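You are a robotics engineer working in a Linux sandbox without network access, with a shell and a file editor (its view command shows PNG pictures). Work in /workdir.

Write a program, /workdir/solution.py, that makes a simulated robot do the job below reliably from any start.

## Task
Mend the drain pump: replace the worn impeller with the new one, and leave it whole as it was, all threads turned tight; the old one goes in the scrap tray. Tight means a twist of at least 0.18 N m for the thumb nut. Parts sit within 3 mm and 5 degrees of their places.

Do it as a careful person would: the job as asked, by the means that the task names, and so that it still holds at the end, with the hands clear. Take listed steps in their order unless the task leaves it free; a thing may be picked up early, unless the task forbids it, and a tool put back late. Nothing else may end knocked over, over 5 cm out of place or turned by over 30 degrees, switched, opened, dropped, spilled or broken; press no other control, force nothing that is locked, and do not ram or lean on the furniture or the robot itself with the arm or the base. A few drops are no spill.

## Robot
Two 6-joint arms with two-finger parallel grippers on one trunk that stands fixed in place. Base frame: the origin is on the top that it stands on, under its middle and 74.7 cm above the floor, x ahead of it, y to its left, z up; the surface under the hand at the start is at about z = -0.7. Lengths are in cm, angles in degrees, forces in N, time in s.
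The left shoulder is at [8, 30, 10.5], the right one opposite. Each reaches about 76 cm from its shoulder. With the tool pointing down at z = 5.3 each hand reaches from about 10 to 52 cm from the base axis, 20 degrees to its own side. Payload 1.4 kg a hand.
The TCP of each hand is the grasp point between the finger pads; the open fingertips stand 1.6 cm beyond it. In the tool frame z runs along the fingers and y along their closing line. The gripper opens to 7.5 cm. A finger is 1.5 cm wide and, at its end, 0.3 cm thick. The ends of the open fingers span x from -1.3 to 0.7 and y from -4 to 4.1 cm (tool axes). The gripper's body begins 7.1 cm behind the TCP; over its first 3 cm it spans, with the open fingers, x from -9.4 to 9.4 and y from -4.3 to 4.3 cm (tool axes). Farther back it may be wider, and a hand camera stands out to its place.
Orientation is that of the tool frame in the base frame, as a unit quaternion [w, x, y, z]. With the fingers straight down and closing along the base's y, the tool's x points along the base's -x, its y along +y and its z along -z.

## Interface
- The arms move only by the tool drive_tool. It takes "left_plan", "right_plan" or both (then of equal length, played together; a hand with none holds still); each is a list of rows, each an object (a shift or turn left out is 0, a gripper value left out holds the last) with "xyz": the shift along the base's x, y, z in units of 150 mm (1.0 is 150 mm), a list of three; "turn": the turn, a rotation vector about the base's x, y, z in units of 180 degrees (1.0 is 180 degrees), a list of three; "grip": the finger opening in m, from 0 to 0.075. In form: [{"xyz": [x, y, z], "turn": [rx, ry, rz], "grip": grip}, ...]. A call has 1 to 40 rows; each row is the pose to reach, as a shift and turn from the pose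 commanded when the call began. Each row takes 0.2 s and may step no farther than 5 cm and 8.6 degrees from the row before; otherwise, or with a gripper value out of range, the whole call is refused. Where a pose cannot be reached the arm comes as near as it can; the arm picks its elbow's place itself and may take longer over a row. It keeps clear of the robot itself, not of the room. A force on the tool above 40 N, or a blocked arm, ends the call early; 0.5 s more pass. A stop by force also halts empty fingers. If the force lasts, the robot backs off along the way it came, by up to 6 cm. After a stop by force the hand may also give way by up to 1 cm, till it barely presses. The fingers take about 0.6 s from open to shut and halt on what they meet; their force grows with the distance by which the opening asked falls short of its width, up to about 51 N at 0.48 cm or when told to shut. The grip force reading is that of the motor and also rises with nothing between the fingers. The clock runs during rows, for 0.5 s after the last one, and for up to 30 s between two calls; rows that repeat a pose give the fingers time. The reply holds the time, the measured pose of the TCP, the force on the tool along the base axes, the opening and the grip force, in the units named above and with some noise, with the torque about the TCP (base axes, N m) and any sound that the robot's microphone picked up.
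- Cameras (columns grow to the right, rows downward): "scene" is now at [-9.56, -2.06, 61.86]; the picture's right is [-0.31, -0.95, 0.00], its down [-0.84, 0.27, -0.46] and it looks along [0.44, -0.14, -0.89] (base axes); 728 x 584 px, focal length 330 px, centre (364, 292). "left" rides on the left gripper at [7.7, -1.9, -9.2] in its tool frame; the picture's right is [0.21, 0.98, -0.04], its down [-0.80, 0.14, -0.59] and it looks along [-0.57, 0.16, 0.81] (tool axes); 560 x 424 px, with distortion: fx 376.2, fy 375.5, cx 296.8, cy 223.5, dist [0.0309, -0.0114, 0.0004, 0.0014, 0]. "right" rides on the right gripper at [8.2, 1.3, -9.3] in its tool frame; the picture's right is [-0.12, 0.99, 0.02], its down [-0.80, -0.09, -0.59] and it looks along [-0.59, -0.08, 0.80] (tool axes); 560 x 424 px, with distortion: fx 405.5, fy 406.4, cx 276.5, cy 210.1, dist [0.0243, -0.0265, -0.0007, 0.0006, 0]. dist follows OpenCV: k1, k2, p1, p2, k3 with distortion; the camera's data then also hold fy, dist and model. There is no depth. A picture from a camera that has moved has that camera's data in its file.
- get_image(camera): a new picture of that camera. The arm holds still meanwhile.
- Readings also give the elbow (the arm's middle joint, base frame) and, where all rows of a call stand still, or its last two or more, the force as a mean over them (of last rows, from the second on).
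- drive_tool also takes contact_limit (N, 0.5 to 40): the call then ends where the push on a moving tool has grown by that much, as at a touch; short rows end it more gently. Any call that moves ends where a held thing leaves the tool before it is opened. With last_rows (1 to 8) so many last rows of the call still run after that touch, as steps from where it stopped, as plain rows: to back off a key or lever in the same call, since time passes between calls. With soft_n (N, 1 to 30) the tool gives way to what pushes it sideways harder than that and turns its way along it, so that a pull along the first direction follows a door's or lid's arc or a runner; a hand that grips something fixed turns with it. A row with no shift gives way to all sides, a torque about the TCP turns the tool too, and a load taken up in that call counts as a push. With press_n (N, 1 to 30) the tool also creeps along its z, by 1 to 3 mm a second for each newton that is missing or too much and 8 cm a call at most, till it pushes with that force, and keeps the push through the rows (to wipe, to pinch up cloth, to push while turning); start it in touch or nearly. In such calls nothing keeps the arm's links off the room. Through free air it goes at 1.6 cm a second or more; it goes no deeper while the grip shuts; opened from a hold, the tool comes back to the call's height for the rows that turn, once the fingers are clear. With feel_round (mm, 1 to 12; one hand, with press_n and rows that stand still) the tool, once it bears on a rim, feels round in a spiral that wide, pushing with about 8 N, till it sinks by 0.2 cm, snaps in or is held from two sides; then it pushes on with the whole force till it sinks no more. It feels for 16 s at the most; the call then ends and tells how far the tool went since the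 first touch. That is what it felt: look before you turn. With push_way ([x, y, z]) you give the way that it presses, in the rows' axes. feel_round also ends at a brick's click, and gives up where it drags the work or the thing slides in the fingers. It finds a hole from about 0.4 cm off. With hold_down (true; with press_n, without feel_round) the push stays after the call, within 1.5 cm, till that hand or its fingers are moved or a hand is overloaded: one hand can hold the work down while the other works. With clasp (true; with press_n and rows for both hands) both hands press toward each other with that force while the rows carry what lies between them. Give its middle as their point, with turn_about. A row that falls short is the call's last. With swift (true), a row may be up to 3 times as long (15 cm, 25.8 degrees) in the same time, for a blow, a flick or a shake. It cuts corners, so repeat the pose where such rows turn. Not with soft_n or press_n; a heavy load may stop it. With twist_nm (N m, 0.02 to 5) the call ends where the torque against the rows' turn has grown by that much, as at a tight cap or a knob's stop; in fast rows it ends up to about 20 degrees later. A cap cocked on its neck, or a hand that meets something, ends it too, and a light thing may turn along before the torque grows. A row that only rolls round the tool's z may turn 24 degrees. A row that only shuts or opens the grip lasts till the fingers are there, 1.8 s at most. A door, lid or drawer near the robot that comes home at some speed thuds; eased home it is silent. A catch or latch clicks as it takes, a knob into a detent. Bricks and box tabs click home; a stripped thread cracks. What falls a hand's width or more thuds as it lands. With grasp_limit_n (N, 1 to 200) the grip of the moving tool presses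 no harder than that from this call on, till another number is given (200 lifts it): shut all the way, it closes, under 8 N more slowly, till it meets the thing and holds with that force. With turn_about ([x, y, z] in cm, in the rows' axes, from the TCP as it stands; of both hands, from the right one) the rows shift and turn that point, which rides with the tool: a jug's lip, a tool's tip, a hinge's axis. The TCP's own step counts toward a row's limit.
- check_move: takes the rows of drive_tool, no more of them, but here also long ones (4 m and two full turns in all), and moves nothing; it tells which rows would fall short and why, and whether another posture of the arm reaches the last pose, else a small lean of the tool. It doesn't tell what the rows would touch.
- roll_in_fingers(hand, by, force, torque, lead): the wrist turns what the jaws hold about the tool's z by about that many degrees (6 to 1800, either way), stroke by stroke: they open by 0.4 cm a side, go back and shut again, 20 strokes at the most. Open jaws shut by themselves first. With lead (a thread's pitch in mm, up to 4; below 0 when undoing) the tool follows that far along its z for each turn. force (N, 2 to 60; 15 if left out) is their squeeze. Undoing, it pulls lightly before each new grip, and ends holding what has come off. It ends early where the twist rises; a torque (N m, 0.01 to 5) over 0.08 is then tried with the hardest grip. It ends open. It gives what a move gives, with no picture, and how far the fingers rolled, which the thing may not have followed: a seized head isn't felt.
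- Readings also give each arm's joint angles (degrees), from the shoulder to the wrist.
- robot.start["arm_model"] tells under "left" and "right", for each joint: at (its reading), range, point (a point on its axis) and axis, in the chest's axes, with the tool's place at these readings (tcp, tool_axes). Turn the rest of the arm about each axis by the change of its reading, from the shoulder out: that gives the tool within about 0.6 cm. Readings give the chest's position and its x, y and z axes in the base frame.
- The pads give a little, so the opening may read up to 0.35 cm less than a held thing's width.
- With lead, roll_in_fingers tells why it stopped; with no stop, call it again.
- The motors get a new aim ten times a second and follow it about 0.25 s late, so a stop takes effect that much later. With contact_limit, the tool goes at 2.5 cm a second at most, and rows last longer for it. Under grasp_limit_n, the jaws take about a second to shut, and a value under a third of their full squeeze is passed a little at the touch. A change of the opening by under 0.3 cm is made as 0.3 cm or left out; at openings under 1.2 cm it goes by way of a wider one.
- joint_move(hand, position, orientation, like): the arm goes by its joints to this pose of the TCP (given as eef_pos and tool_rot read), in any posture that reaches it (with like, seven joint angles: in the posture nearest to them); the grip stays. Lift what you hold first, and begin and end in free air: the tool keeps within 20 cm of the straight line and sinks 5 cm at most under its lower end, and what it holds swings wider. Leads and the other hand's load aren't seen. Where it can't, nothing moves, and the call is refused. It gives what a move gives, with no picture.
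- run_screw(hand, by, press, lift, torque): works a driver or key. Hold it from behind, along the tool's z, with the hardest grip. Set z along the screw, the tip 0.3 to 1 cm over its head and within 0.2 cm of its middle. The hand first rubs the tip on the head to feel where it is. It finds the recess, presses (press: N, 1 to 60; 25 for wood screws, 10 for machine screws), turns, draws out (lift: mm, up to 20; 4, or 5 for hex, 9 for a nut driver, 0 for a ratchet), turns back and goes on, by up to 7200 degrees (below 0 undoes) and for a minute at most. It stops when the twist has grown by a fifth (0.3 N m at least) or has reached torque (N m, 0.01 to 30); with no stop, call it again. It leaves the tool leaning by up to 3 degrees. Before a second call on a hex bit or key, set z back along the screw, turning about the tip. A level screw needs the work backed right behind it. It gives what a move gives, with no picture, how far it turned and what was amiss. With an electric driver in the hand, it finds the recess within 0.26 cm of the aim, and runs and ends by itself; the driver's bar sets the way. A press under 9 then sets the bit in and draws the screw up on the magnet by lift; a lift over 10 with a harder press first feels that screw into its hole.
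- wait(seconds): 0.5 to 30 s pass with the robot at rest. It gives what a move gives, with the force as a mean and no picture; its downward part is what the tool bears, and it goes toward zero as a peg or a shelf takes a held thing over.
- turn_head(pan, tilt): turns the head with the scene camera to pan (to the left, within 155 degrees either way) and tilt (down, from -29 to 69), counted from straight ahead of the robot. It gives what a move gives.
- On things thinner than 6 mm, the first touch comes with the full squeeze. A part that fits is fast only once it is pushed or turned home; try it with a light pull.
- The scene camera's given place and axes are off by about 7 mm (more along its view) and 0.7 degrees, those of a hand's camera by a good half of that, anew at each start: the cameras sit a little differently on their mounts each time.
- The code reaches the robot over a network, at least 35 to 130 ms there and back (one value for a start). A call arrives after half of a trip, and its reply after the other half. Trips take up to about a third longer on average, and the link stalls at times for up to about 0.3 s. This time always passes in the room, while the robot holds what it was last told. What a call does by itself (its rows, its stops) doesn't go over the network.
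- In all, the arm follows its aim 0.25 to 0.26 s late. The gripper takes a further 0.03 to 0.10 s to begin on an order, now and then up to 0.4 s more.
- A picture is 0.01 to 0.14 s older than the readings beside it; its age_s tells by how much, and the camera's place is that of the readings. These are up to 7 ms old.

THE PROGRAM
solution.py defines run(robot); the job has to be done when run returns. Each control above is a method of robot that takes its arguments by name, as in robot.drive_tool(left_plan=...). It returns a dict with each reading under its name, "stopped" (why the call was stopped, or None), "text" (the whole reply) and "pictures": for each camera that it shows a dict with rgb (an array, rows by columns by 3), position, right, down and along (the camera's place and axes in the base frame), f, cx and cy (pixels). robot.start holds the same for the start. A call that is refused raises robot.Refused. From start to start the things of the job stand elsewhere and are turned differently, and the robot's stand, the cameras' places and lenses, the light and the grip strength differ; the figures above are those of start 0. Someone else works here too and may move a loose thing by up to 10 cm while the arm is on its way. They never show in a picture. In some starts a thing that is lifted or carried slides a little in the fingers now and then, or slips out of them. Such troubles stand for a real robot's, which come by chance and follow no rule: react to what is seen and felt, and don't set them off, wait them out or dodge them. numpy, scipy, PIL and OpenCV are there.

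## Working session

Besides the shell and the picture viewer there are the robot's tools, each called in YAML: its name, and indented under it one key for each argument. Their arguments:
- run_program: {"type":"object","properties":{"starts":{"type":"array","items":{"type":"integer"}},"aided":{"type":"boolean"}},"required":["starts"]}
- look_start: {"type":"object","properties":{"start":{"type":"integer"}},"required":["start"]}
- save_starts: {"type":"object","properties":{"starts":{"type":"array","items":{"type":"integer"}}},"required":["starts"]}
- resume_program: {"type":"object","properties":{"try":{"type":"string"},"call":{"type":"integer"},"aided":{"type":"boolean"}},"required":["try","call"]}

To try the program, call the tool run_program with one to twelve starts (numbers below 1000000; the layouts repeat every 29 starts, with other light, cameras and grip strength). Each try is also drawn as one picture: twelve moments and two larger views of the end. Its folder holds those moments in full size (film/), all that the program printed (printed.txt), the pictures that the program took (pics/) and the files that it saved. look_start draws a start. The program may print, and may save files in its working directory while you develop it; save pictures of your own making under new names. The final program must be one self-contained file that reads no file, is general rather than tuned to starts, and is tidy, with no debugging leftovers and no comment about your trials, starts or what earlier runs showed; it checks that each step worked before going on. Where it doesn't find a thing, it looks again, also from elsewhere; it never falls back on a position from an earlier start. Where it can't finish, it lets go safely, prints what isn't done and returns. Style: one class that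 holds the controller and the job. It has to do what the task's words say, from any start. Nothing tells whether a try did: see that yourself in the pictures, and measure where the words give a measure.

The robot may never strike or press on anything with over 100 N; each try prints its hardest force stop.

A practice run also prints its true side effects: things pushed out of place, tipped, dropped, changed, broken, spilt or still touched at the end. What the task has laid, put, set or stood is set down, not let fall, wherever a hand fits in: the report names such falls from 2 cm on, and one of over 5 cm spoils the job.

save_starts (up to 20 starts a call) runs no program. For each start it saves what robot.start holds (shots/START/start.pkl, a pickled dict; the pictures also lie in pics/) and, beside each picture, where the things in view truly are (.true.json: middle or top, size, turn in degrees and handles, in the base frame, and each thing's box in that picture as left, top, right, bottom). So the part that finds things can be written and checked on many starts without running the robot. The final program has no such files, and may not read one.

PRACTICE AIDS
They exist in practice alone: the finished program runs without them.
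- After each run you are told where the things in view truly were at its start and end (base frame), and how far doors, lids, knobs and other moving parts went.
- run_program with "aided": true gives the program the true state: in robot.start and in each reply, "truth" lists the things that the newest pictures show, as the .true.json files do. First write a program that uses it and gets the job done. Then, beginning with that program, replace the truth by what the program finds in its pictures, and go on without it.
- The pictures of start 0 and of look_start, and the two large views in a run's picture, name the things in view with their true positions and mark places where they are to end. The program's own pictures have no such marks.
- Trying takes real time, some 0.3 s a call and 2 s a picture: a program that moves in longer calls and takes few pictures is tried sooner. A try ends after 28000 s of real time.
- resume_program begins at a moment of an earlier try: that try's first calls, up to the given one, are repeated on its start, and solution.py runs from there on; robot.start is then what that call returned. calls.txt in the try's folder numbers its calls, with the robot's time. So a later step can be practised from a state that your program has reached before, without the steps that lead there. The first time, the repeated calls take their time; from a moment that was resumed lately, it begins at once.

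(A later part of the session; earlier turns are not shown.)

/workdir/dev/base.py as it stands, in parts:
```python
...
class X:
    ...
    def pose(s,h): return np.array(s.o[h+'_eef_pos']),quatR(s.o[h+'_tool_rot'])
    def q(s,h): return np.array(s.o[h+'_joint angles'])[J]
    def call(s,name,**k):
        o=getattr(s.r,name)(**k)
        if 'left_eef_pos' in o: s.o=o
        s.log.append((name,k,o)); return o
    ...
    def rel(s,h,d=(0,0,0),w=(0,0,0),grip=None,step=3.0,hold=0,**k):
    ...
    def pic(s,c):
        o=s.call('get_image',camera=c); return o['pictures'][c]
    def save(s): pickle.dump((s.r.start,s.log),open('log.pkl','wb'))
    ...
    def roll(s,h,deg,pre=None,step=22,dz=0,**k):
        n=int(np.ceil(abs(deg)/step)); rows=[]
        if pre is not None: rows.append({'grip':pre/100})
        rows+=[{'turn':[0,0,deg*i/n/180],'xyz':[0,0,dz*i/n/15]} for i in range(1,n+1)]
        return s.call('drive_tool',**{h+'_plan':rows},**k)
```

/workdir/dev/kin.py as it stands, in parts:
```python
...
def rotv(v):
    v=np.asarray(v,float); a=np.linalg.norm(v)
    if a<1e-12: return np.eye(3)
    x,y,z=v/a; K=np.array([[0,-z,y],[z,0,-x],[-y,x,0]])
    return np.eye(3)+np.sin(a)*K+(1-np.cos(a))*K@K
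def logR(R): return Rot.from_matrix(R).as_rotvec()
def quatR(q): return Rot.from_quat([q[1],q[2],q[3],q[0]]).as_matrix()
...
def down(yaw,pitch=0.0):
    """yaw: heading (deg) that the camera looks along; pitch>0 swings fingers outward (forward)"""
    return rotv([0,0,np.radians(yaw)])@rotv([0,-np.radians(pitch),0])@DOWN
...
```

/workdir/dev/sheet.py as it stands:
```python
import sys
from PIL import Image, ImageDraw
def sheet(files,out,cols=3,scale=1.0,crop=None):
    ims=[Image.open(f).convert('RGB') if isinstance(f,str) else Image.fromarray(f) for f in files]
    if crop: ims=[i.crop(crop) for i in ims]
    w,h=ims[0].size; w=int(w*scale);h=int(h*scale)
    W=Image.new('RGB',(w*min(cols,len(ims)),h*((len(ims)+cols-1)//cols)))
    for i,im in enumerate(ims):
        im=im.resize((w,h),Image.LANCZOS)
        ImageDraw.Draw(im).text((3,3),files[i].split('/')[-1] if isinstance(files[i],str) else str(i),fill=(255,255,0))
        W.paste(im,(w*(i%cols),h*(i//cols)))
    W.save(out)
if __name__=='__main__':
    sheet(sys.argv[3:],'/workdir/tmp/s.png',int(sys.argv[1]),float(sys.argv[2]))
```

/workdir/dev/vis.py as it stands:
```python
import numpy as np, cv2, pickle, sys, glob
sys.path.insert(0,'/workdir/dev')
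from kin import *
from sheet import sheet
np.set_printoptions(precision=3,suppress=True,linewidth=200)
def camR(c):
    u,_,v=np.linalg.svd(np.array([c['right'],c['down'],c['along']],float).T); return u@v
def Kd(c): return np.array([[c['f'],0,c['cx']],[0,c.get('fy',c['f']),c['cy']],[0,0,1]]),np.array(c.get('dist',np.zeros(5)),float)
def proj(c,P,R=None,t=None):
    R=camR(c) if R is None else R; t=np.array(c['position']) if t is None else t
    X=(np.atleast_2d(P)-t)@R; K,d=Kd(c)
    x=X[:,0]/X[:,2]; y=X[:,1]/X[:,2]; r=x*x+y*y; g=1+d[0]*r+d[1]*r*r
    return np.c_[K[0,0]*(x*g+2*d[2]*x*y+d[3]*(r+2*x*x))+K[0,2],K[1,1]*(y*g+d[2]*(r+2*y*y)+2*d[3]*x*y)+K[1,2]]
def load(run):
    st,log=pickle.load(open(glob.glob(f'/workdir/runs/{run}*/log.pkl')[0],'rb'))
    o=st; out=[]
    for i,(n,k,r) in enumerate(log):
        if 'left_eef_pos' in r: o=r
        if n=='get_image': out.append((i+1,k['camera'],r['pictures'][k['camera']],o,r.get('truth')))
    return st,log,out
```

View /workdir/tmp/s.png

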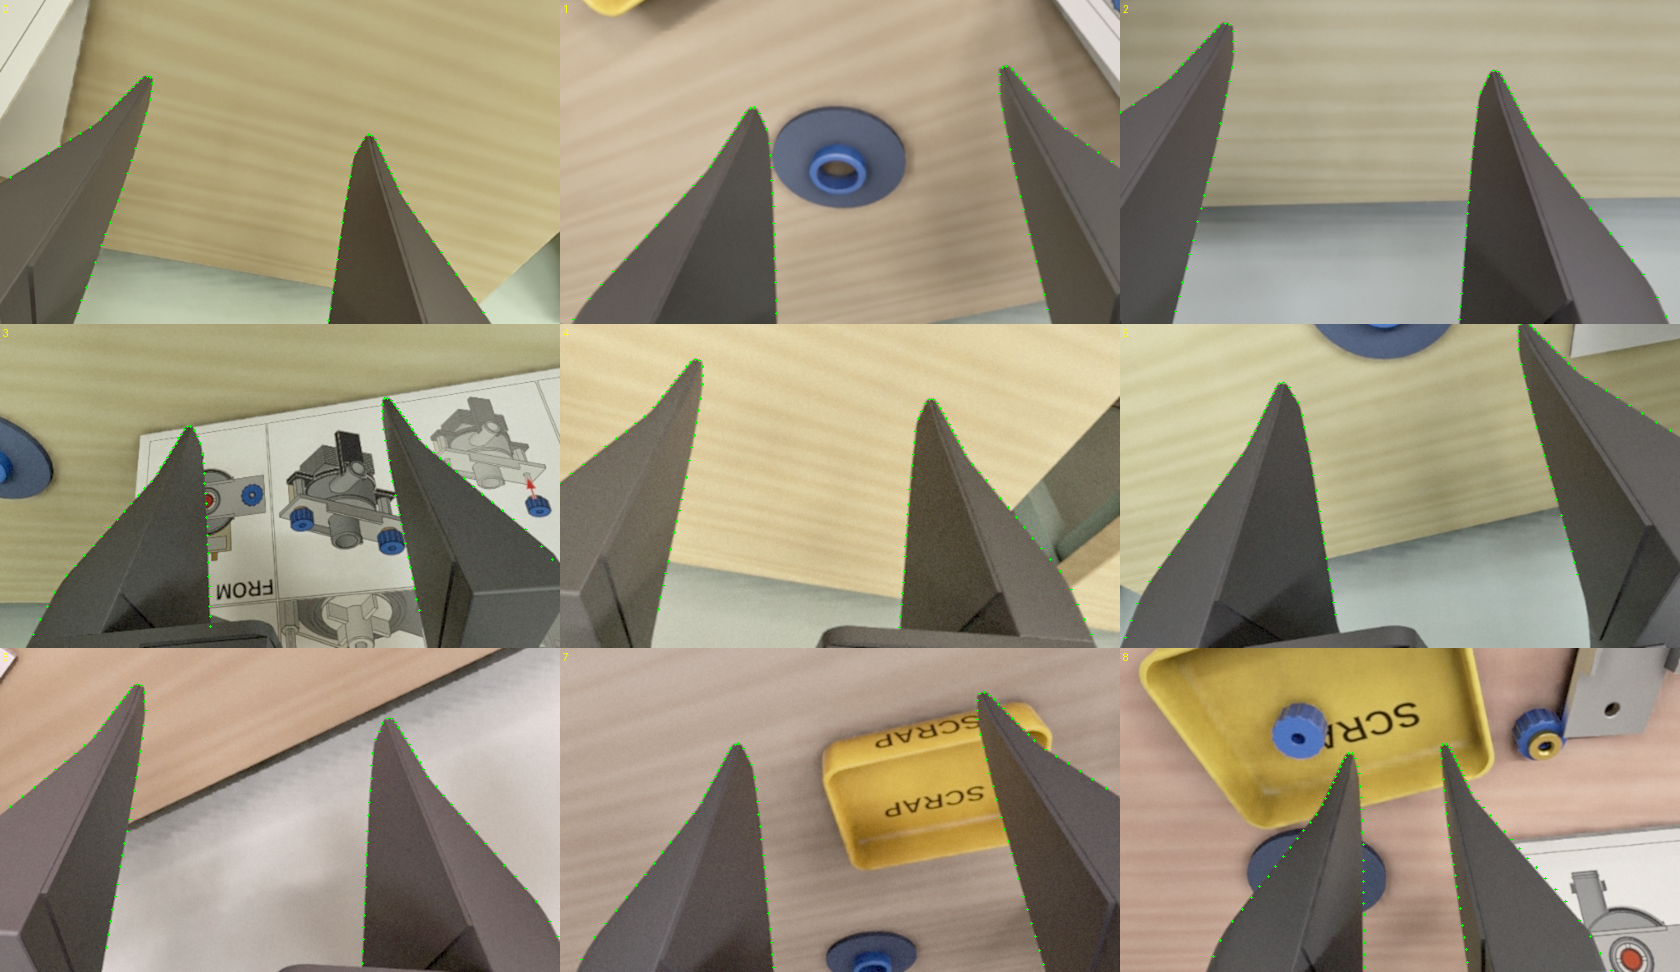

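```bash
cd /workdir
python dev/sheet.py 4 0.66 $(for s in 1 2 3 5 6 8 10 12 16 20 22 28; do echo shots/$s/pics/*scene.png; done); cat > tmp/t.py <<'E'
import sys,json; sys.path.insert(0,'dev')
from vis import *
for s in range(0,40):
    d=pickle.load(open(f'shots/{s}/start.pkl','rb')); T=json.load(open(glob.glob(f'shots/{s}/pics/*scene.true.json')[0]))
    T=T if isinstance(T,list) else T['things']
    T={t['name']:t for t in T}; c=d['pictures']['scene']
    print(s,d['chest position'],d['head pan, tilt'],np.array(c['position']).round(1),round(c['f']),'dist' in c,*[(T[n]['size'],T[n].get('tilt')) if n in T else None for n in('leaflet','scrap tray','new impeller')],T['clamp bar']['size'][0])
E
python tmp/t.py
```

```text
0 [-0.02, 0.0, 10.49] [-17.8, 62.4] [-9.6 -2.1 61.9] 330 False ([45.3, 20.8, 28.6], 0) ([13.0, 10.0, 3.0], 0) ([4.3, 4.3, 2.3], 0) 12.9
1 [-0.02, -0.0, 10.5] [-23.2, 62.4] [-9.8 -2.7 61.9] 336 False ([45.1, 20.7, 28.5], 0) ([13.0, 10.0, 3.0], 0) ([4.1, 4.1, 2.3], 0) 12.4
2 [-0.01, 0.01, 10.52] [-27.8, 68.8] [-10.8  -2.8  61.2] 290 False ([40.6, 18.6, 25.7], 0) ([13.0, 10.0, 3.0], 0) ([4.6, 4.6, 2.5], 0) 13.8
3 [0.01, -0.01, 10.49] [19.8, 61.4] [-9.5  2.3 62. ] 372 False ([44.7, 20.5, 28.2], 0) ([13.0, 10.0, 3.0], 0) ([4.5, 4.5, 2.5], 0) 13.6
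4 [-0.02, 0.0, 10.52] [-29.5, 59.7] [-9.8 -3.5 62.1] 311 False ([42.8, 19.6, 27.0], 0) ([13.0, 10.0, 3.0], 0) ([4.2, 4.2, 2.3], 0) 12.6
5 [0.0, -0.02, 10.49] [-34.7, 56.6] [-9.8 -4.3 62.6] 372 False ([42.6, 19.5, 26.9], 0) ([13.0, 10.0, 3.0], 0) ([4.1, 4.1, 2.3], 0) 12.4
6 [-0.01, -0.01, 10.51] [-27.5, 54.2] [-9.1 -3.6 62.9] 337 False ([39.4, 18.1, 24.9], 0) ([13.0, 10.0, 3.0], 0) ([4.1, 4.1, 2.2], 0) 12.4
7 [0.02, -0.01, 10.5] [-14.3, 66.6] [-10.   -1.5  61.4] 324 False ([44.6, 20.5, 28.2], 0) ([13.0, 10.0, 3.0], 0) ([4.1, 4.1, 2.3], 0) 12.4
8 [-0.01, 0.0, 10.51] [-18.6, 68.8] [-10.4  -1.9  61.2] 298 False ([44.8, 20.6, 28.3], 0) ([13.0, 10.0, 3.0], 0) ([4.5, 4.5, 2.5], 0) 13.5
9 [0.03, 0.01, 10.49] [-28.0, 65.8] [-10.4  -3.   61.5] 373 False ([40.1, 18.4, 25.3], 0) ([13.0, 10.0, 3.0], 0) ([4.6, 4.6, 2.5], 0) 13.8
10 [-0.01, 0.0, 10.5] [-44.3, 49.8] [-10.1  -5.8  63.5] 340 False None ([13.0, 10.0, 3.0], 0) ([4.3, 4.3, 2.3], 0) 12.9
11 [0.0, 0.01, 10.5] [11.5, 57.4] [-8.8  1.5 62.5] 292 False ([44.7, 20.5, 28.3], 0) ([13.0, 10.0, 3.0], 0) ([4.3, 4.3, 2.4], 0) 13.0
12 [-0.01, -0.01, 10.51] [-30.8, 65.0] [-10.5  -3.3  61.6] 284 False ([40.7, 18.7, 25.7], 0) ([13.0, 10.0, 3.0], 0) ([4.1, 4.1, 2.2], 0) 12.2
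13 [0.02, -0.01, 10.5] [-28.9, 63.1] [-10.2  -3.2  61.8] 283 False ([41.5, 19.1, 26.2], 0) ([13.0, 10.0, 3.0], 0) ([4.1, 4.1, 2.2], 0) 12.2
14 [-0.0, -0.01, 10.48] [16.0, 62.2] [-9.5  1.9 61.9] 363 False ([43.8, 20.1, 27.7], 0) ([13.0, 10.0, 3.0], 0) ([4.6, 4.6, 2.5], 0) 13.8
15 [0.0, -0.01, 10.5] [15.7, 68.8] [-10.3   1.6  61.2] 320 False ([40.8, 18.7, 25.8], 0) ([13.0, 10.0, 3.0], 0) ([4.1, 4.1, 2.2], 0) 12.2
16 [-0.01, -0.01, 10.5] [-37.9, 52.9] [-9.8 -4.9 63.1] 339 False ([42.3, 19.4, 26.7], 0) ([13.0, 10.0, 3.0], 0) ([4.6, 4.6, 2.5], 0) 13.9
17 [0.0, 0.0, 10.51] [-22.1, 68.8] [-10.5  -2.2  61.2] 345 False ([39.4, 18.1, 24.9], 0) ([13.0, 10.0, 3.0], 0) ([4.6, 4.6, 2.5], 0) 13.8
18 [0.0, -0.01, 10.49] [4.2, 63.8] [-9.4  0.5 61.7] 292 False ([41.3, 18.9, 26.1], 0) ([13.0, 10.0, 3.0], 0) ([4.1, 4.1, 2.2], 0) 12.2
19 [0.02, -0.0, 10.51] [-19.6, 58.6] [-9.2 -2.4 62.3] 311 False ([41.5, 19.0, 26.2], 0) ([13.0, 10.0, 3.0], 0) ([4.4, 4.4, 2.4], 0) 13.3
20 [-0.01, 0.02, 10.49] [24.0, 68.8] [-10.6   2.4  61.2] 276 False ([45.3, 20.8, 28.6], 0) ([13.0, 10.0, 3.0], 0) ([4.4, 4.4, 2.4], 0) 13.1
21 [-0.0, 0.01, 10.48] [-41.2, 68.8] [-11.6  -3.9  61.2] 314 False ([40.5, 18.6, 25.6], 0) ([13.0, 10.0, 3.0], 0) ([4.4, 4.4, 2.4], 0) 13.3
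22 [-0.01, -0.0, 10.49] [-24.5, 56.5] [-9.2 -3.1 62.6] 343 False ([43.3, 19.9, 27.4], 0) ([13.0, 10.0, 3.0], 0) ([4.6, 4.6, 2.5], 0) 13.7
23 [-0.0, -0.0, 10.51] [-20.6, 56.6] [-9.  -2.6 62.6] 291 False ([42.2, 19.4, 26.7], 0) ([13.0, 10.0, 3.0], 0) ([4.1, 4.1, 2.3], 0) 12.4
24 [0.01, 0.0, 10.49] [-11.3, 68.8] [-10.2  -1.2  61.2] 302 False ([40.4, 18.5, 25.5], 0) ([13.0, 10.0, 3.0], 0) ([4.3, 4.3, 2.3], 0) 12.9
25 [0.01, 0.01, 10.49] [-19.9, 57.1] [-9.  -2.5 62.5] 344 False ([43.0, 19.7, 27.2], 0) ([13.0, 10.0, 3.0], 0) ([4.4, 4.4, 2.4], 0) 13.1
26 [-0.0, 0.0, 10.52] [-1.5, 64.6] [-9.5 -0.2 61.6] 363 False ([44.3, 20.3, 28.0], 0) ([13.0, 10.0, 3.0], 0) ([4.2, 4.2, 2.3], 0) 12.7
27 [-0.0, 0.01, 10.52] [9.3, 62.8] [-9.4  1.1 61.8] 295 False ([44.0, 20.2, 27.8], 0) ([13.0, 10.0, 3.0], 0) ([4.6, 4.6, 2.5], 0) 13.8
28 [-0.02, 0.03, 10.5] [-8.5, 65.3] [-9.7 -0.9 61.5] 288 False ([40.3, 18.5, 25.5], 0) ([13.0, 10.0, 3.0], 0) ([4.2, 4.2, 2.3], 0) 12.6
29 [0.02, -0.01, 10.5] [-19.8, 66.7] [-10.2  -2.1  61.4] 299 False ([45.3, 20.8, 28.6], 0) ([13.0, 10.0, 3.0], 0) ([4.3, 4.3, 2.3], 0) 12.9
30 [0.02, -0.0, 10.51] [-25.7, 59.2] [-9.5 -3.1 62.2] 350 False ([45.1, 20.7, 28.5], 0) ([13.0, 10.0, 3.0], 0) ([4.1, 4.1, 2.3], 0) 12.4
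31 [-0.0, -0.02, 10.5] [-19.7, 68.8] [-10.5  -2.   61.2] 291 False ([40.6, 18.6, 25.7], 0) ([13.0, 10.0, 3.0], 0) ([4.6, 4.6, 2.5], 0) 13.8
32 [-0.01, -0.0, 10.49] [19.8, 67.4] [-10.3   2.1  61.3] 283 False ([44.7, 20.5, 28.2], 0) ([13.0, 10.0, 3.0], 0) ([4.5, 4.5, 2.5], 0) 13.6
33 [-0.0, 0.0, 10.49] [-30.5, 58.0] [-9.7 -3.7 62.4] 376 False ([42.8, 19.6, 27.0], 0) ([13.0, 10.0, 3.0], 0) ([4.2, 4.2, 2.3], 0) 12.6
34 [0.0, 0.02, 10.51] [-47.9, 40.9] [-9.9 -6.7 64.9] 313 False ([42.6, 19.5, 26.9], 0) ([13.0, 10.0, 3.0], 0) ([4.1, 4.1, 2.3], 0) 12.4
35 [-0.0, -0.03, 10.5] [-23.7, 61.8] [-9.7 -2.8 61.9] 283 False ([39.4, 18.1, 24.9], 0) ([13.0, 10.0, 3.0], 0) ([4.1, 4.1, 2.2], 0) 12.4
36 [0.01, -0.0, 10.51] [-3.4, 63.2] [-9.4 -0.4 61.8] 316 False ([44.6, 20.5, 28.2], 0) ([13.0, 10.0, 3.0], 0) ([4.1, 4.1, 2.3], 0) 12.4
37 [-0.01, -0.0, 10.49] [-34.9, 66.8] [-11.   -3.5  61.4] 296 False ([44.8, 20.6, 28.3], 0) ([13.0, 10.0, 3.0], 0) ([4.5, 4.5, 2.5], 0) 13.5
38 [0.01, -0.02, 10.5] [-28.3, 64.0] [-10.2  -3.1  61.7] 354 False ([40.1, 18.4, 25.3], 0) ([13.0, 10.0, 3.0], 0) ([4.6, 4.6, 2.5], 0) 13.8
39 [0.01, 0.01, 10.48] [-18.8, 49.0] [-8.1 -2.7 63.6] 278 False None ([13.0, 10.0, 3.0], 0) ([4.3, 4.3, 2.3], 0) 12.9
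```

View /workdir/tmp/s.png

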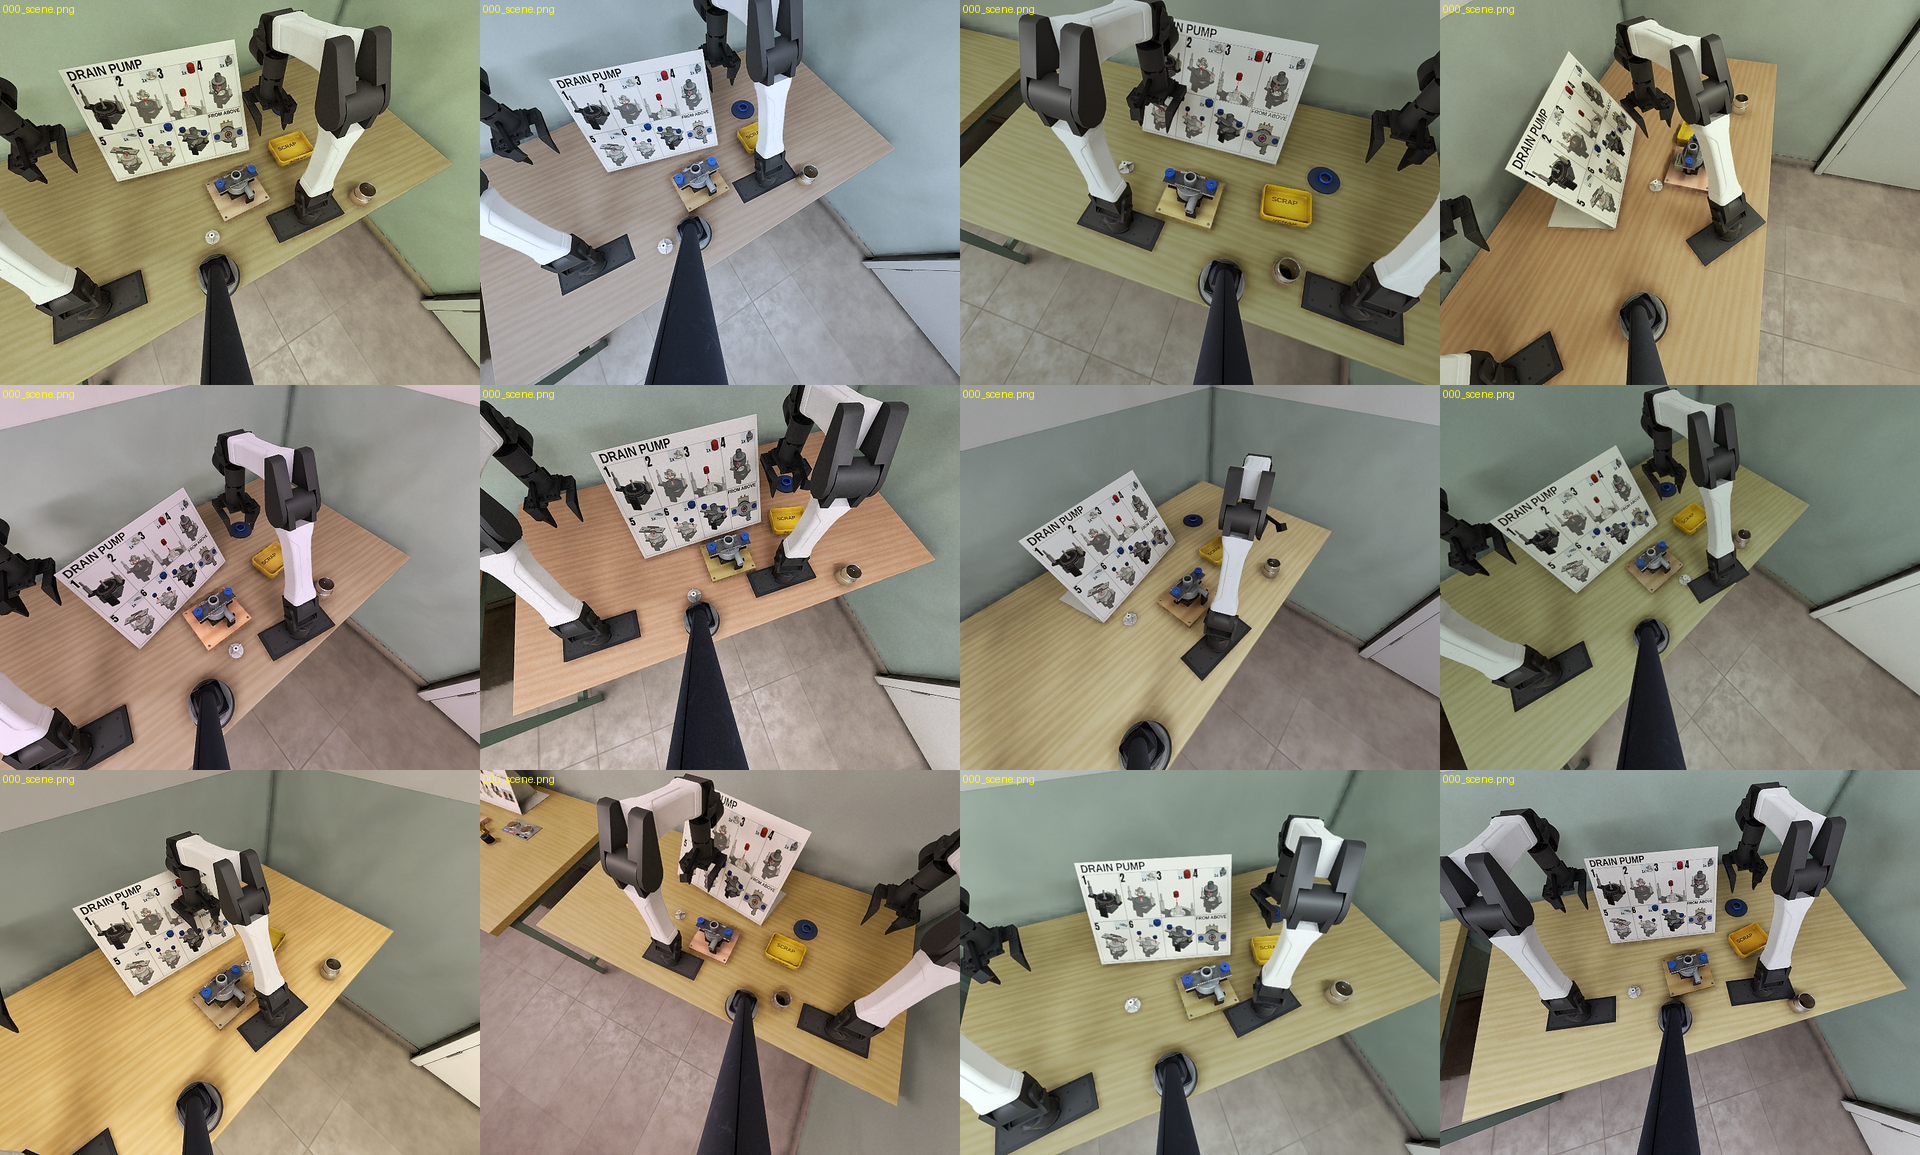

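```bash
cd /workdir && cat > dev/e7.py <<'E'
import sys
def run(robot):
    sys.stdout=open('out.txt','w',buffering=1)
    x=X(robot); h='right'; seat=np.array([18.33,-10.22,10.9]); name='nut'
    def fine(p,tol=.04):
        for i in range(7):
            e=p-x.pose(h)[0]
            if np.hypot(*e[:2])<tol and abs(e[2])<.15: break
            x.rel(h,e*[1,1,1 if abs(e[2])>.1 else 0])
    def rep(t):
        print('  ',t,x.o['time_s'],((x.pose(h)[0]-seat)*10).round(1),x.q(h)[5],x.o[h+'_ft_force'],x.o[h+'_wrist_torque'],x.o[h+'_finger_gap'],x.o[h+'_finger_force'],x.o['stopped'],[l for l in x.o['text'].split('\n') if 'heard' in l],[(t['centre'],t['tilt'],t['yaw']) for t in x.o['truth'] if name in t['name']][-1:])
    try:
      fine(seat+[0,0,1.4]); rep('above')
      n=32; a=np.arange(1,n+1)*np.pi/3; r=np.r_[np.full(n-1,.15),0]
      x.call('drive_tool',right_plan=[{'xyz':[r[i]*np.cos(a[i])/15,r[i]*np.sin(a[i])/15,-.8*(i+1)/n/15]} for i in range(n)]); rep('wiggle')
      x.rel(h,[0,0,-.9],step=.3); rep('seat')
      for i in range(14):
          x.rel(h,grip=0,grasp_limit_n=12); rep('grip')
          q6=x.q(h)[5]
          x.roll(h,-(108-q6),step=23,twist_nm=.12,dz=-.055); rep('turn')
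          if x.o['stopped']: print(x.o['text']); break
          x.roll(h,215,pre=3.2,swift=True,step=24); rep('back')
      x.pic(h)
      x.rel(h,grip=3.2); rep('open'); x.roll(h,x.q(h)[5]+40,swift=True,step=24); rep('back'); x.pic(h)
      x.rel(h,grip=0,grasp_limit_n=200); rep('grip')
      for i in range(16):
          x.rel(h,w=[0,0,-np.radians(1.5 if i<8 else 4)],hold=3); rep('twist')
      x.rel(h,grip=3.2); rep('open')
      x.rel(h,[0,0,4]); x.pic(h)
      p0,R0=x.pose(h)
      for tgt,R in (([18,-30,2],down(0)),([8,0,2],down(90)),([60,-30,2],down(0)),([25,-20,2],down(0))):
          o=x.call('check_move',right_plan=[{'xyz':((np.array(tgt)+[0,0,z]-p0)/15).tolist(),'turn':(logR(R@R0.T)/np.pi).tolist()} for z in (12,6,0)]); print(o)
    finally: x.save()
E
cat dev/kin.py dev/base.py dev/e7.py > solution.py
```

```text
(no output)
```

resume_program:
  try: "008_start29"
  call: 53
  aided: true

```text
start 29: the program ran to its end; ended at 188 s after 54 calls; force stops 0; side effects: none; picture: runs/015_start29/film.png
truly, at the start (base frame, cm): new impeller middle [18.8, 7.9, 0.5], turned -106.0 degrees; pump housing middle [17.3, -5.0, 8.1], turned -97.0 degrees; clamp bar middle [18.8, -5.2, 8.8], turned -97.0 degrees; thumb nut middle [19.4, -0.1, 9.6], turned 3.0 degrees; thumb nut middle [18.3, -10.2, 9.6], turned -112.0 degrees; scrap top [21.8, -32.7, -0.3], turned -82.0 degrees; scrap tray middle [21.8, -32.7, 0.8], turned -82.0 degrees; dust filter middle [35.2, -37.6, 0.2], turned -97.0 degrees; leaflet middle [44.2, -4.7, 13.6], turned -94.0 degrees; trim sleeve middle [-3.0, -38.2, 2.2], turned -97.0 degrees
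truly, at the end (base frame, cm): new impeller middle [18.8, 7.9, 0.5], turned -106.0 degrees; pump housing middle [17.2, -5.0, 8.1], turned -96.0 degrees; clamp bar middle [18.8, -5.1, 8.8], turned -97.0 degrees; thumb nut middle [19.4, -0.1, 9.6], turned 4.0 degrees; thumb nut middle [18.3, -10.2, 9.8], turned -133.0 degrees; scrap top [21.8, -32.7, -0.3], turned -82.0 degrees; leaflet middle [44.2, -4.7, 13.6], turned -94.0 degrees; scrap tray middle [21.8, -32.7, 0.8], turned -82.0 degrees; dust filter middle [35.2, -37.6, 0.2], turned -97.0 degrees; trim sleeve middle [-3.0, -38.2, 2.2], turned -97.0 degrees
```

```bash
cd /workdir; cat runs/015*/out.txt | cut -c1-900
```

```text
   above 91.5 [ 0.  -0.2 13.3] 3.1 [-0.7, -0.4, 0.6] [-0.02, -0.02, -0.03] 2.37 10.9 None [] [([18.2, -10.1, 11.4], 0, -58.0)]
   wiggle 98.5 [ 0.4 -0.5  6.1] 2.9 [0.6, 0.2, 0.3] [-0.02, 0.02, -0.01] 2.37 11.7 None [] [([18.3, -10.2, 10.7], 0, -58.0)]
   seat 99.6 [0.  0.2 0.5] 3.0 [2.2, 2.1, 5.9] [0.05, 0.05, -0.01] 2.37 11.1 None [] [([18.3, -10.2, 10.1], 0, -57.0)]
   grip 100.4 [0.3 0.  0.5] 3.0 [0.3, 1.3, 5.1] [-0.04, -0.03, -0.05] 2.37 10.8 None [] [([18.3, -10.2, 10.1], 0, -57.0)]
   turn 102.4 [-1.5  2.9 -1. ] 96.6 [0.3, 1.7, 2.8] [0.02, -0.06, 0.05] 2.37 10.7 None [] [([18.3, -10.2, 10.1], 0, -159.0)]
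   back 105.1 [ 2.3  1.  -3.5] -95.3 [0.0, 3.0, 2.2] [0.06, 0.0, -0.03] 3.26 0.0 None [] [([18.3, -10.2, 10.1], 0, -158.0)]
   grip 106.5 [ 2.7  4.4 -3.2] -95.8 [1.8, 0.3, 0.7] [0.02, 0.06, -0.01] 2.37 13.7 None [] [([18.3, -10.2, 10.1], 0, -158.0)]
   turn 110.1 [-2.   2.4 -5.3] 85.2 [-0.8, 0.1, 0.2] [0.14, -0.08, 0.07] 2.33 11.9 None [] [([18.3, -10.2, 10.0], 0, 4.0)]
   back 112.8 [ 2.2  2.1 -3.4] -107.1 [-0.3, 1.2, 0.4] [0.03, -0.02, 0.02] 3.26 0.0 None [] [([18.3, -10.2, 10.0], 0, 9.0)]
   grip 114.2 [ 2.2  5.2 -3.3] -107.6 [-0.4, 1.1, 1.4] [-0.07, 0.03, 0.02] 2.33 12.1 None [] [([18.3, -10.2, 10.0], 0, 9.0)]
   turn 118.8 [-1.5  2.1 -5.4] 85.8 [0.0, 1.3, 0.2] [0.17, -0.05, 0.05] 2.33 12.7 None [] [([18.3, -10.2, 10.0], 0, 155.0)]
   back 121.5 [ 2.7  1.9 -3.7] -106.2 [1.6, 1.0, 2.2] [-0.01, -0.06, -0.04] 3.26 0.1 None [] [([18.3, -10.2, 10.0], 0, 175.0)]
   grip 127.1 [ 2.3  4.7 -3.6] -106.7 [0.6, 1.5, 0.4] [-0.07, 0.04, 0.0] 2.48 7.5 None [] [([18.3, -10.2, 10.0], 0, 175.0)]
   turn 130.9 [-0.1  1.  -5.3] 85.5 [0.5, -0.8, 1.4] [0.29, -0.04, 0.09] 2.33 13.1 None [] [([18.3, -10.2, 9.9], 0, -25.0)]
   back 133.6 [ 5.4  1.7 -3.5] -106.4 [2.8, 0.1, 3.0] [0.03, -0.01, -0.04] 3.22 0.0 None [] [([18.3, -10.2, 9.9], 0, -11.0)]
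   grip 135.2 [ 5.4  4.9 -3.6] -106.9 [1.9, 1.1, 2.0] [-0.08, 0.05, -0.01] 2.41 14.4 None [] [([18.3, -10.2, 9.9], 0, -11.0)]
   turn 139.4 [-4.1  4.3 -5.5] 85.9 [0.9, 1.6, 0.4] [0.18, -0.03, 0.02] 2.41 14.3 None [] [([18.3, -10.2, 9.9], 0, 136.0)]
   back 142.1 [-3.3  6.4 -3.5] -106.6 [-1.2, 1.5, 3.5] [0.02, 0.07, -0.05] 3.18 0.2 None [] [([18.3, -10.2, 9.9], 0, 136.0)]
   grip 147.7 [-1.5  5.3 -3.5] -107.0 [0.1, 1.2, 0.8] [-0.08, 0.03, 0.02] 2.44 7.6 None [] [([18.3, -10.2, 9.9], 0, 136.0)]
   turn 151.5 [ 0.7  0.6 -5.4] 85.7 [0.4, -2.1, 1.3] [0.16, -0.16, 0.07] 2.33 13.3 None [] [([18.3, -10.2, 9.8], 0, -84.0)]
   back 154.2 [-2.1  6.4 -3.4] -106.6 [-0.6, 1.7, 1.6] [0.02, 0.0, -0.07] 3.22 0.1 None [] [([18.3, -10.2, 9.8], 0, -83.0)]
   grip 159.8 [ 0.   4.6 -3.7] -107.5 [-0.7, 0.8, 1.5] [-0.19, -0.06, -0.02] 2.44 14.5 None [] [([18.3, -10.2, 9.8], 0, -83.0)]
   turn 160.7 [-0.4  5.7 -3.2] -102.5 [-0.4, -2.1, 1.4] [0.11, 0.03, -0.04] 2.33 9.8 stopped in row 2 (right hand): the torque grew by the amount asked; the commanded pose is now the measured one [] [([18.3, -10.2, 9.8], 0, -86.0)]
time_s: 160.7
left_eef_pos: [39.79, 29.69, 11.28]
left_tool_rot: [-0.005, -0.001, 1.0, -0.002]
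left_ft_force: [1.6, -0.8, -0.7]
left_wrist_torque: [-0.05, 0.02, 0.01]
left_finger_gap: 7.51
left_finger_force: 0.0
left_joint angles: [0.4, 25.2, 0.0, 76.6, 78.8, 89.8, 0.4]
left_elbow: [19.19, 29.92, 34.39]
right_eef_pos: [18.29, -9.65, 10.58]
right_tool_rot: [-0.011, 0.997, -0.073, 0.001]
right_ft_force: [-0.4, -2.1, 1.4]
right_wrist_torque: [0.11, 0.03, -0.04]
right_finger_gap: 2.33
right_finger_force: 9.8
right_joint angles: [69.1, -11.4, 0.0, 119.2, 71.0, 89.7, -102.5]
right_elbow: [4.9, -32.99, 36.41]
right joints allow a turn about the tool's z of: [240.0, -10.0]
chest position: [0.02, -0.01, 10.5]
chest axes: [[1.0, 0.0, 0.0], [0.0, 1.0, 0.0], [0.0, 0.0, 1.0]]
head pan, tilt: [-19.8, 66.7]
stopped in row 2 (right hand): the torque grew by the amount asked; the commanded pose is now the measured one
   open 161.8 [-0.5  5.5 -3.7] -103.2 [0.3, 0.5, 1.1] [-0.04, 0.01, 0.01] 3.26 0.0 None [] [([18.3, -10.2, 9.8], 0, -85.0)]
   back 162.9 [-2.   3.5 -3.7] -42.7 [-1.9, -2.5, -0.6] [-0.01, 0.1, 0.01] 3.26 0.9 None [] [([18.3, -10.2, 9.8], 0, -86.0)]
   grip 163.9 [ 2.2  4.  -3.5] -43.0 [0.9, -0.6, 1.5] [-0.11, 0.06, 0.0] 2.29 50.2 None [] [([18.3, -10.2, 9.8], 0, -89.0)]
   twist 165.3 [ 1.8  4.1 -3.4] -42.1 [2.4, 0.0, 0.6] [-0.16, 0.29, 0.02] 2.29 51.4 None [] [([18.3, -10.2, 9.8], 0, -90.0)]
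   twist 166.7 [ 2.   3.9 -3.5] -41.0 [2.3, -0.7, 1.7] [-0.24, 0.48, 0.01] 2.29 51.2 None [] [([18.3, -10.2, 9.8], 0, -91.0)]
   twist 168.0 [ 1.9  4.  -3.5] -39.5 [1.2, -1.4, 0.3] [0.05, 0.07, 0.04] 2.29 50.6 None [] [([18.3, -10.2, 9.8], 0, -93.0)]
   twist 169.4 [ 2.1  3.7 -3.5] -38.2 [1.3, -1.0, 0.7] [0.01, 0.09, 0.06] 2.29 51.6 None [] [([18.3, -10.2, 9.8], 0, -95.0)]
   twist 170.8 [ 1.8  4.  -3.6] -37.3 [1.1, -0.2, 1.8] [-0.01, 0.21, 0.07] 2.29 50.6 None [] [([18.3, -10.2, 9.8], 0, -96.0)]
   twist 172.2 [ 1.7  3.8 -3.6] -35.4 [2.6, 0.1, 1.5] [-0.14, 0.63, 0.05] 2.29 51.0 None [] [([18.3, -10.2, 9.8], 0, -98.0)]
   twist 173.5 [ 2.2  3.6 -3.7] -34.8 [1.0, 0.0, 2.3] [-0.07, 0.28, 0.03] 2.29 50.9 None [] [([18.3, -10.2, 9.8], 0, -99.0)]
   twist 174.9 [ 1.5  4.  -3.8] -32.7 [0.9, -1.0, 2.0] [0.1, 0.15, 0.05] 2.29 50.9 None [] [([18.3, -10.2, 9.8], 0, -101.0)]
   twist 176.2 [ 1.8  3.6 -3.8] -29.7 [1.5, -0.7, 1.2] [0.02, 0.42, 0.03] 2.29 50.9 None [] [([18.3, -10.2, 9.8], 0, -104.0)]
   twist 177.6 [ 1.6  3.1 -3.7] -25.9 [1.8, -0.9, -0.1] [0.02, 0.1, 0.06] 2.29 51.3 None [] [([18.3, -10.2, 9.8], 0, -109.0)]
   twist 179.0 [ 1.5  3.  -3.8] -22.8 [0.7, -0.5, -0.1] [0.02, 0.18, 0.05] 2.29 50.8 None [] [([18.3, -10.2, 9.8], 0, -112.0)]
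   twist 180.4 [ 1.4  2.9 -3.8] -19.5 [1.9, -1.2, 0.1] [0.05, 0.3, 0.02] 2.29 50.6 None [] [([18.3, -10.2, 9.8], 0, -116.0)]
   twist 181.7 [ 1.3  2.7 -3.9] -15.9 [1.1, -1.2, 0.1] [0.02, 0.17, 0.06] 2.29 51.4 None [] [([18.3, -10.2, 9.8], 0, -120.0)]
   twist 183.1 [ 1.2  2.7 -4. ] -12.5 [2.3, -0.9, 0.4] [0.11, 0.3, 0.04] 2.29 50.8 None [] [([18.3, -10.2, 9.8], 0, -124.0)]
   twist 184.5 [ 1.3  2.6 -4. ] -9.3 [1.1, -0.5, 2.4] [0.1, 0.14, 0.05] 2.29 51.3 None [] [([18.3, -10.2, 9.8], 0, -128.0)]
   twist 185.8 [ 1.3  2.3 -4. ] -5.8 [0.5, -1.8, 0.0] [0.06, 0.26, 0.08] 2.29 51.0 None [] [([18.3, -10.2, 9.8], 0, -132.0)]
   open 187.1 [ 1.1  2.  -3.8] -5.2 [0.0, -1.2, 0.7] [0.01, -0.05, 0.02] 3.18 0.1 None [] [([18.3, -10.2, 9.8], 0, -133.0)]
{'stopped': None, 'text': "right hand would fall short: row 2, 3 (row 2: the arm would meet the robot's body; short by 0.5 cm and 0.0 degrees; no clear posture reaches the last pose from here; it does with the tool turned by [-30.0, 0.0, 0.0] degrees about the base axes)", 'right hand would fall short': "row 2, 3 (row 2: the arm would meet the robot's body; short by 0.5 cm and 0.0 degrees; no clear posture reaches the last pose from here; it does with the tool turned by [-30.0, 0.0, 0.0] degrees about the base axes)", 'truth': [{'name': 'new impeller', 'centre': [18.8, 7.9, 0.5], 'size': [4.3, 4.3, 2.3], 'yaw': -106.0, 'tilt': 0, 'foot_top_z': [-0.7, 1.7]}, {'name': 'pump housing', 'centre': [17.2, -5.0, 8.1], 'size': [6.7, 9.8, 6.1], 'yaw': -96.0, 'tilt': 0, 'foot_top_z': [5.0, 11.1]}, {'name': 'clamp bar', 'centre': [18.8, -5.1, 8.8], 'size': [12.9, 4.1, 1.3], 'yaw': -97.0, 'tilt': 0, 
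{'stopped': None, 'text': "right hand would fall short: row 3 (row 3: the arm would meet the robot's body; short by 1.4 cm and 0.0 degrees; no clear posture reaches the last pose from here; it does with the tool turned by [-11.0, 11.0, 0.0] degrees about the base axes)", 'right hand would fall short': "row 3 (row 3: the arm would meet the robot's body; short by 1.4 cm and 0.0 degrees; no clear posture reaches the last pose from here; it does with the tool turned by [-11.0, 11.0, 0.0] degrees about the base axes)", 'truth': [{'name': 'new impeller', 'centre': [18.8, 7.9, 0.5], 'size': [4.3, 4.3, 2.3], 'yaw': -106.0, 'tilt': 0, 'foot_top_z': [-0.7, 1.7]}, {'name': 'pump housing', 'centre': [17.2, -5.0, 8.1], 'size': [6.7, 9.8, 6.1], 'yaw': -96.0, 'tilt': 0, 'foot_top_z': [5.0, 11.1]}, {'name': 'clamp bar', 'centre': [18.8, -5.1, 8.8], 'size': [12.9, 4.1, 1.3], 'yaw': -97.0, 'tilt': 0, 'foo
{'stopped': None, 'text': 'right hand would fall short: row 1, 2, 3 (row 1: joint 4 at its end (1 is at the shoulder); short by 19.7 cm and 28.0 degrees; no clear posture reaches the last pose from here; it does with the tool turned by [21.0, -21.0, 0.0] degrees about the base axes)', 'right hand would fall short': 'row 1, 2, 3 (row 1: joint 4 at its end (1 is at the shoulder); short by 19.7 cm and 28.0 degrees; no clear posture reaches the last pose from here; it does with the tool turned by [21.0, -21.0, 0.0] degrees about the base axes)', 'truth': [{'name': 'new impeller', 'centre': [18.8, 7.9, 0.5], 'size': [4.3, 4.3, 2.3], 'yaw': -106.0, 'tilt': 0, 'foot_top_z': [-0.7, 1.7]}, {'name': 'pump housing', 'centre': [17.2, -5.0, 8.1], 'size': [6.7, 9.8, 6.1], 'yaw': -96.0, 'tilt': 0, 'foot_top_z': [5.0, 11.1]}, {'name': 'clamp bar', 'centre': [18.8, -5.1, 8.8], 'size': [12.9, 4.1, 1.3], '
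{'stopped': None, 'text': 'every row is in reach', 'every row is in reach': '', 'truth': [{'name': 'new impeller', 'centre': [18.8, 7.9, 0.5], 'size': [4.3, 4.3, 2.3], 'yaw': -106.0, 'tilt': 0, 'foot_top_z': [-0.7, 1.7]}, {'name': 'pump housing', 'centre': [17.2, -5.0, 8.1], 'size': [6.7, 9.8, 6.1], 'yaw': -96.0, 'tilt': 0, 'foot_top_z': [5.0, 11.1]}, {'name': 'clamp bar', 'centre': [18.8, -5.1, 8.8], 'size': [12.9, 4.1, 1.3], 'yaw': -97.0, 'tilt': 0, 'foot_top_z': [8.1, 9.4]}, {'name': 'thumb nut', 'centre': [19.4, -0.1, 9.6], 'size': [2.4, 2.4, 1.9], 'yaw': 4.0, 'tilt': 0, 'foot_top_z': [8.7, 10.5]}, {'name': 'thumb nut', 'centre': [18.3, -10.2, 9.8], 'size': [2.4, 2.4, 1.9], 'yaw': -133.0, 'tilt': 0, 'foot_top_z': [8.9, 10.7]}, {'name': 'scrap', 'top': [21.8, -32.7, -0.3], 'size': [12.4, 9.4], 'yaw': -82.0}, {'name': 'leaflet', 'centre': [44.2, -4.7, 13.6], 'size': [45.3, 20.8, 28.6],
```

```bash
cd /workdir && cat > tmp/t.py <<'E'
import sys,json; sys.path.insert(0,'dev')
from eng import *
from scipy.optimize import least_squares
# arm constants
def Tr(x,y,z): T=np.eye(4);T[:3,3]=x,y,z;return T
def Ro(a,t): T=np.eye(4);T[:3,:3]=rotv(np.eye(3)[a]*t);return T
D4=np.diag([-1.,1,-1,1])
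def fk(u,y,k): return Tr(k[0],y,0)@Ro(2,u[0])@Tr(k[1],0,k[2])@Ro(1,u[1])@Tr(0,0,k[3])@Ro(1,u[2])@Tr(k[4],0,k[5])@Ro(1,u[3])@Tr(k[9],0,-k[6])@Ro(0,u[4])@Ro(2,u[5])@Tr(-k[7],0,-k[8])@D4
data=[]
for run in('003','004','008_start29'):
    st,log,pics=load(run)
    for n,k,o in log:
        if 'left_eef_pos' in o:
            for h,sg in(('left',-1),('right',1)):
                if h=='left' and run!='004': continue
                q=np.array(o[h+'_joint angles'])[J]; data.append((np.radians([sg*q[0],q[1],q[2]-90,q[3]-90,sg*(q[4]-90),-sg*q[5]]),-30*sg,np.array(o[h+'_eef_pos']),quatR(o[h+'_tool_rot'])))
k0=np.array([6,2,10.5,26.4,24.5,6,7.4,4.4,16.63,0])
for s5 in(1,-1):
    f=lambda k:np.concatenate([fk(u*[1,1,1,1,s5,1],y,k)[:3,3]-p for u,y,p,R in data[::2]]+[(k-k0)*.3])
    r=least_squares(f,k0); print(s5,f(k0)[:-10].reshape(-1,3).mean(0),f(k0).std(),r.x,r.fun.std(),np.degrees(np.std([logR(fk(u*[1,1,1,1,s5,1],y,k0)[:3,:3]@R.T) for u,y,p,R in data],0)))
ims=[]
for s in (1,5,6,22):
    d=pickle.load(open(f'shots/{s}/start.pkl','rb')); T=json.load(open(glob.glob(f'shots/{s}/pics/*scene.true.json')[0]))
    T=T if isinstance(T,list) else T['things']
    t={t['name']:t for t in T}['leaflet']; c=d['pictures']['scene']; w=t['size'][0]; R=rotv([0,0,np.radians(t['yaw'])]); o=np.r_[t['centre'][:2],t['foot_top_z'][0]]
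    im=cv2.resize(c['rgb'],None,fx=2,fy=2)
    for P in([[-.5,-.2295,0],[.5,-.2295,0],[.5,.2295,.632],[-.5,.2295,.632]],[[-.5,-.2295,0],[.5,-.2295,0],[.5,.2295,0],[-.5,.2295,0]]):
        cv2.polylines(im,[(proj(c,np.array(P)*w@R.T+o)*2).astype(np.int32)],True,(255,0,0))
    for y in(30,-30): cv2.polylines(im,[(proj(c,np.array([[2.4,y-10,1],[9.6,y-10,1],[9.6,y+10,1],[2.4,y+10,1]]))*2).astype(np.int32)],True,(0,255,0))
    a=np.linspace(0,6.28,30); cv2.polylines(im,[(proj(c,np.c_[5.5*np.cos(a),5.5*np.sin(a),0*a])*2).astype(np.int32)],True,(0,255,0))
    ims.append(im[:1000,100:1200])
sheet(ims,'tmp/s.png',2,.8)
E
python tmp/t.py
```

```text
1 [-0.163  0.114  0.033] 0.7033886430341622 [ 6.109  3.659  5.873 26.347 24.512  5.494 18.791  4.357  0.084 -1.6  ] 0.4916301867906754 [3.152 5.095 4.442]
-1 [ 0.002  0.001 -0.002] 0.020556444185091113 [ 5.997  2.012 10.509 26.396 24.517  6.005  7.428  4.398 16.606 -0.03 ] 0.02041021342007347 [0.057 0.061 0.061]
```

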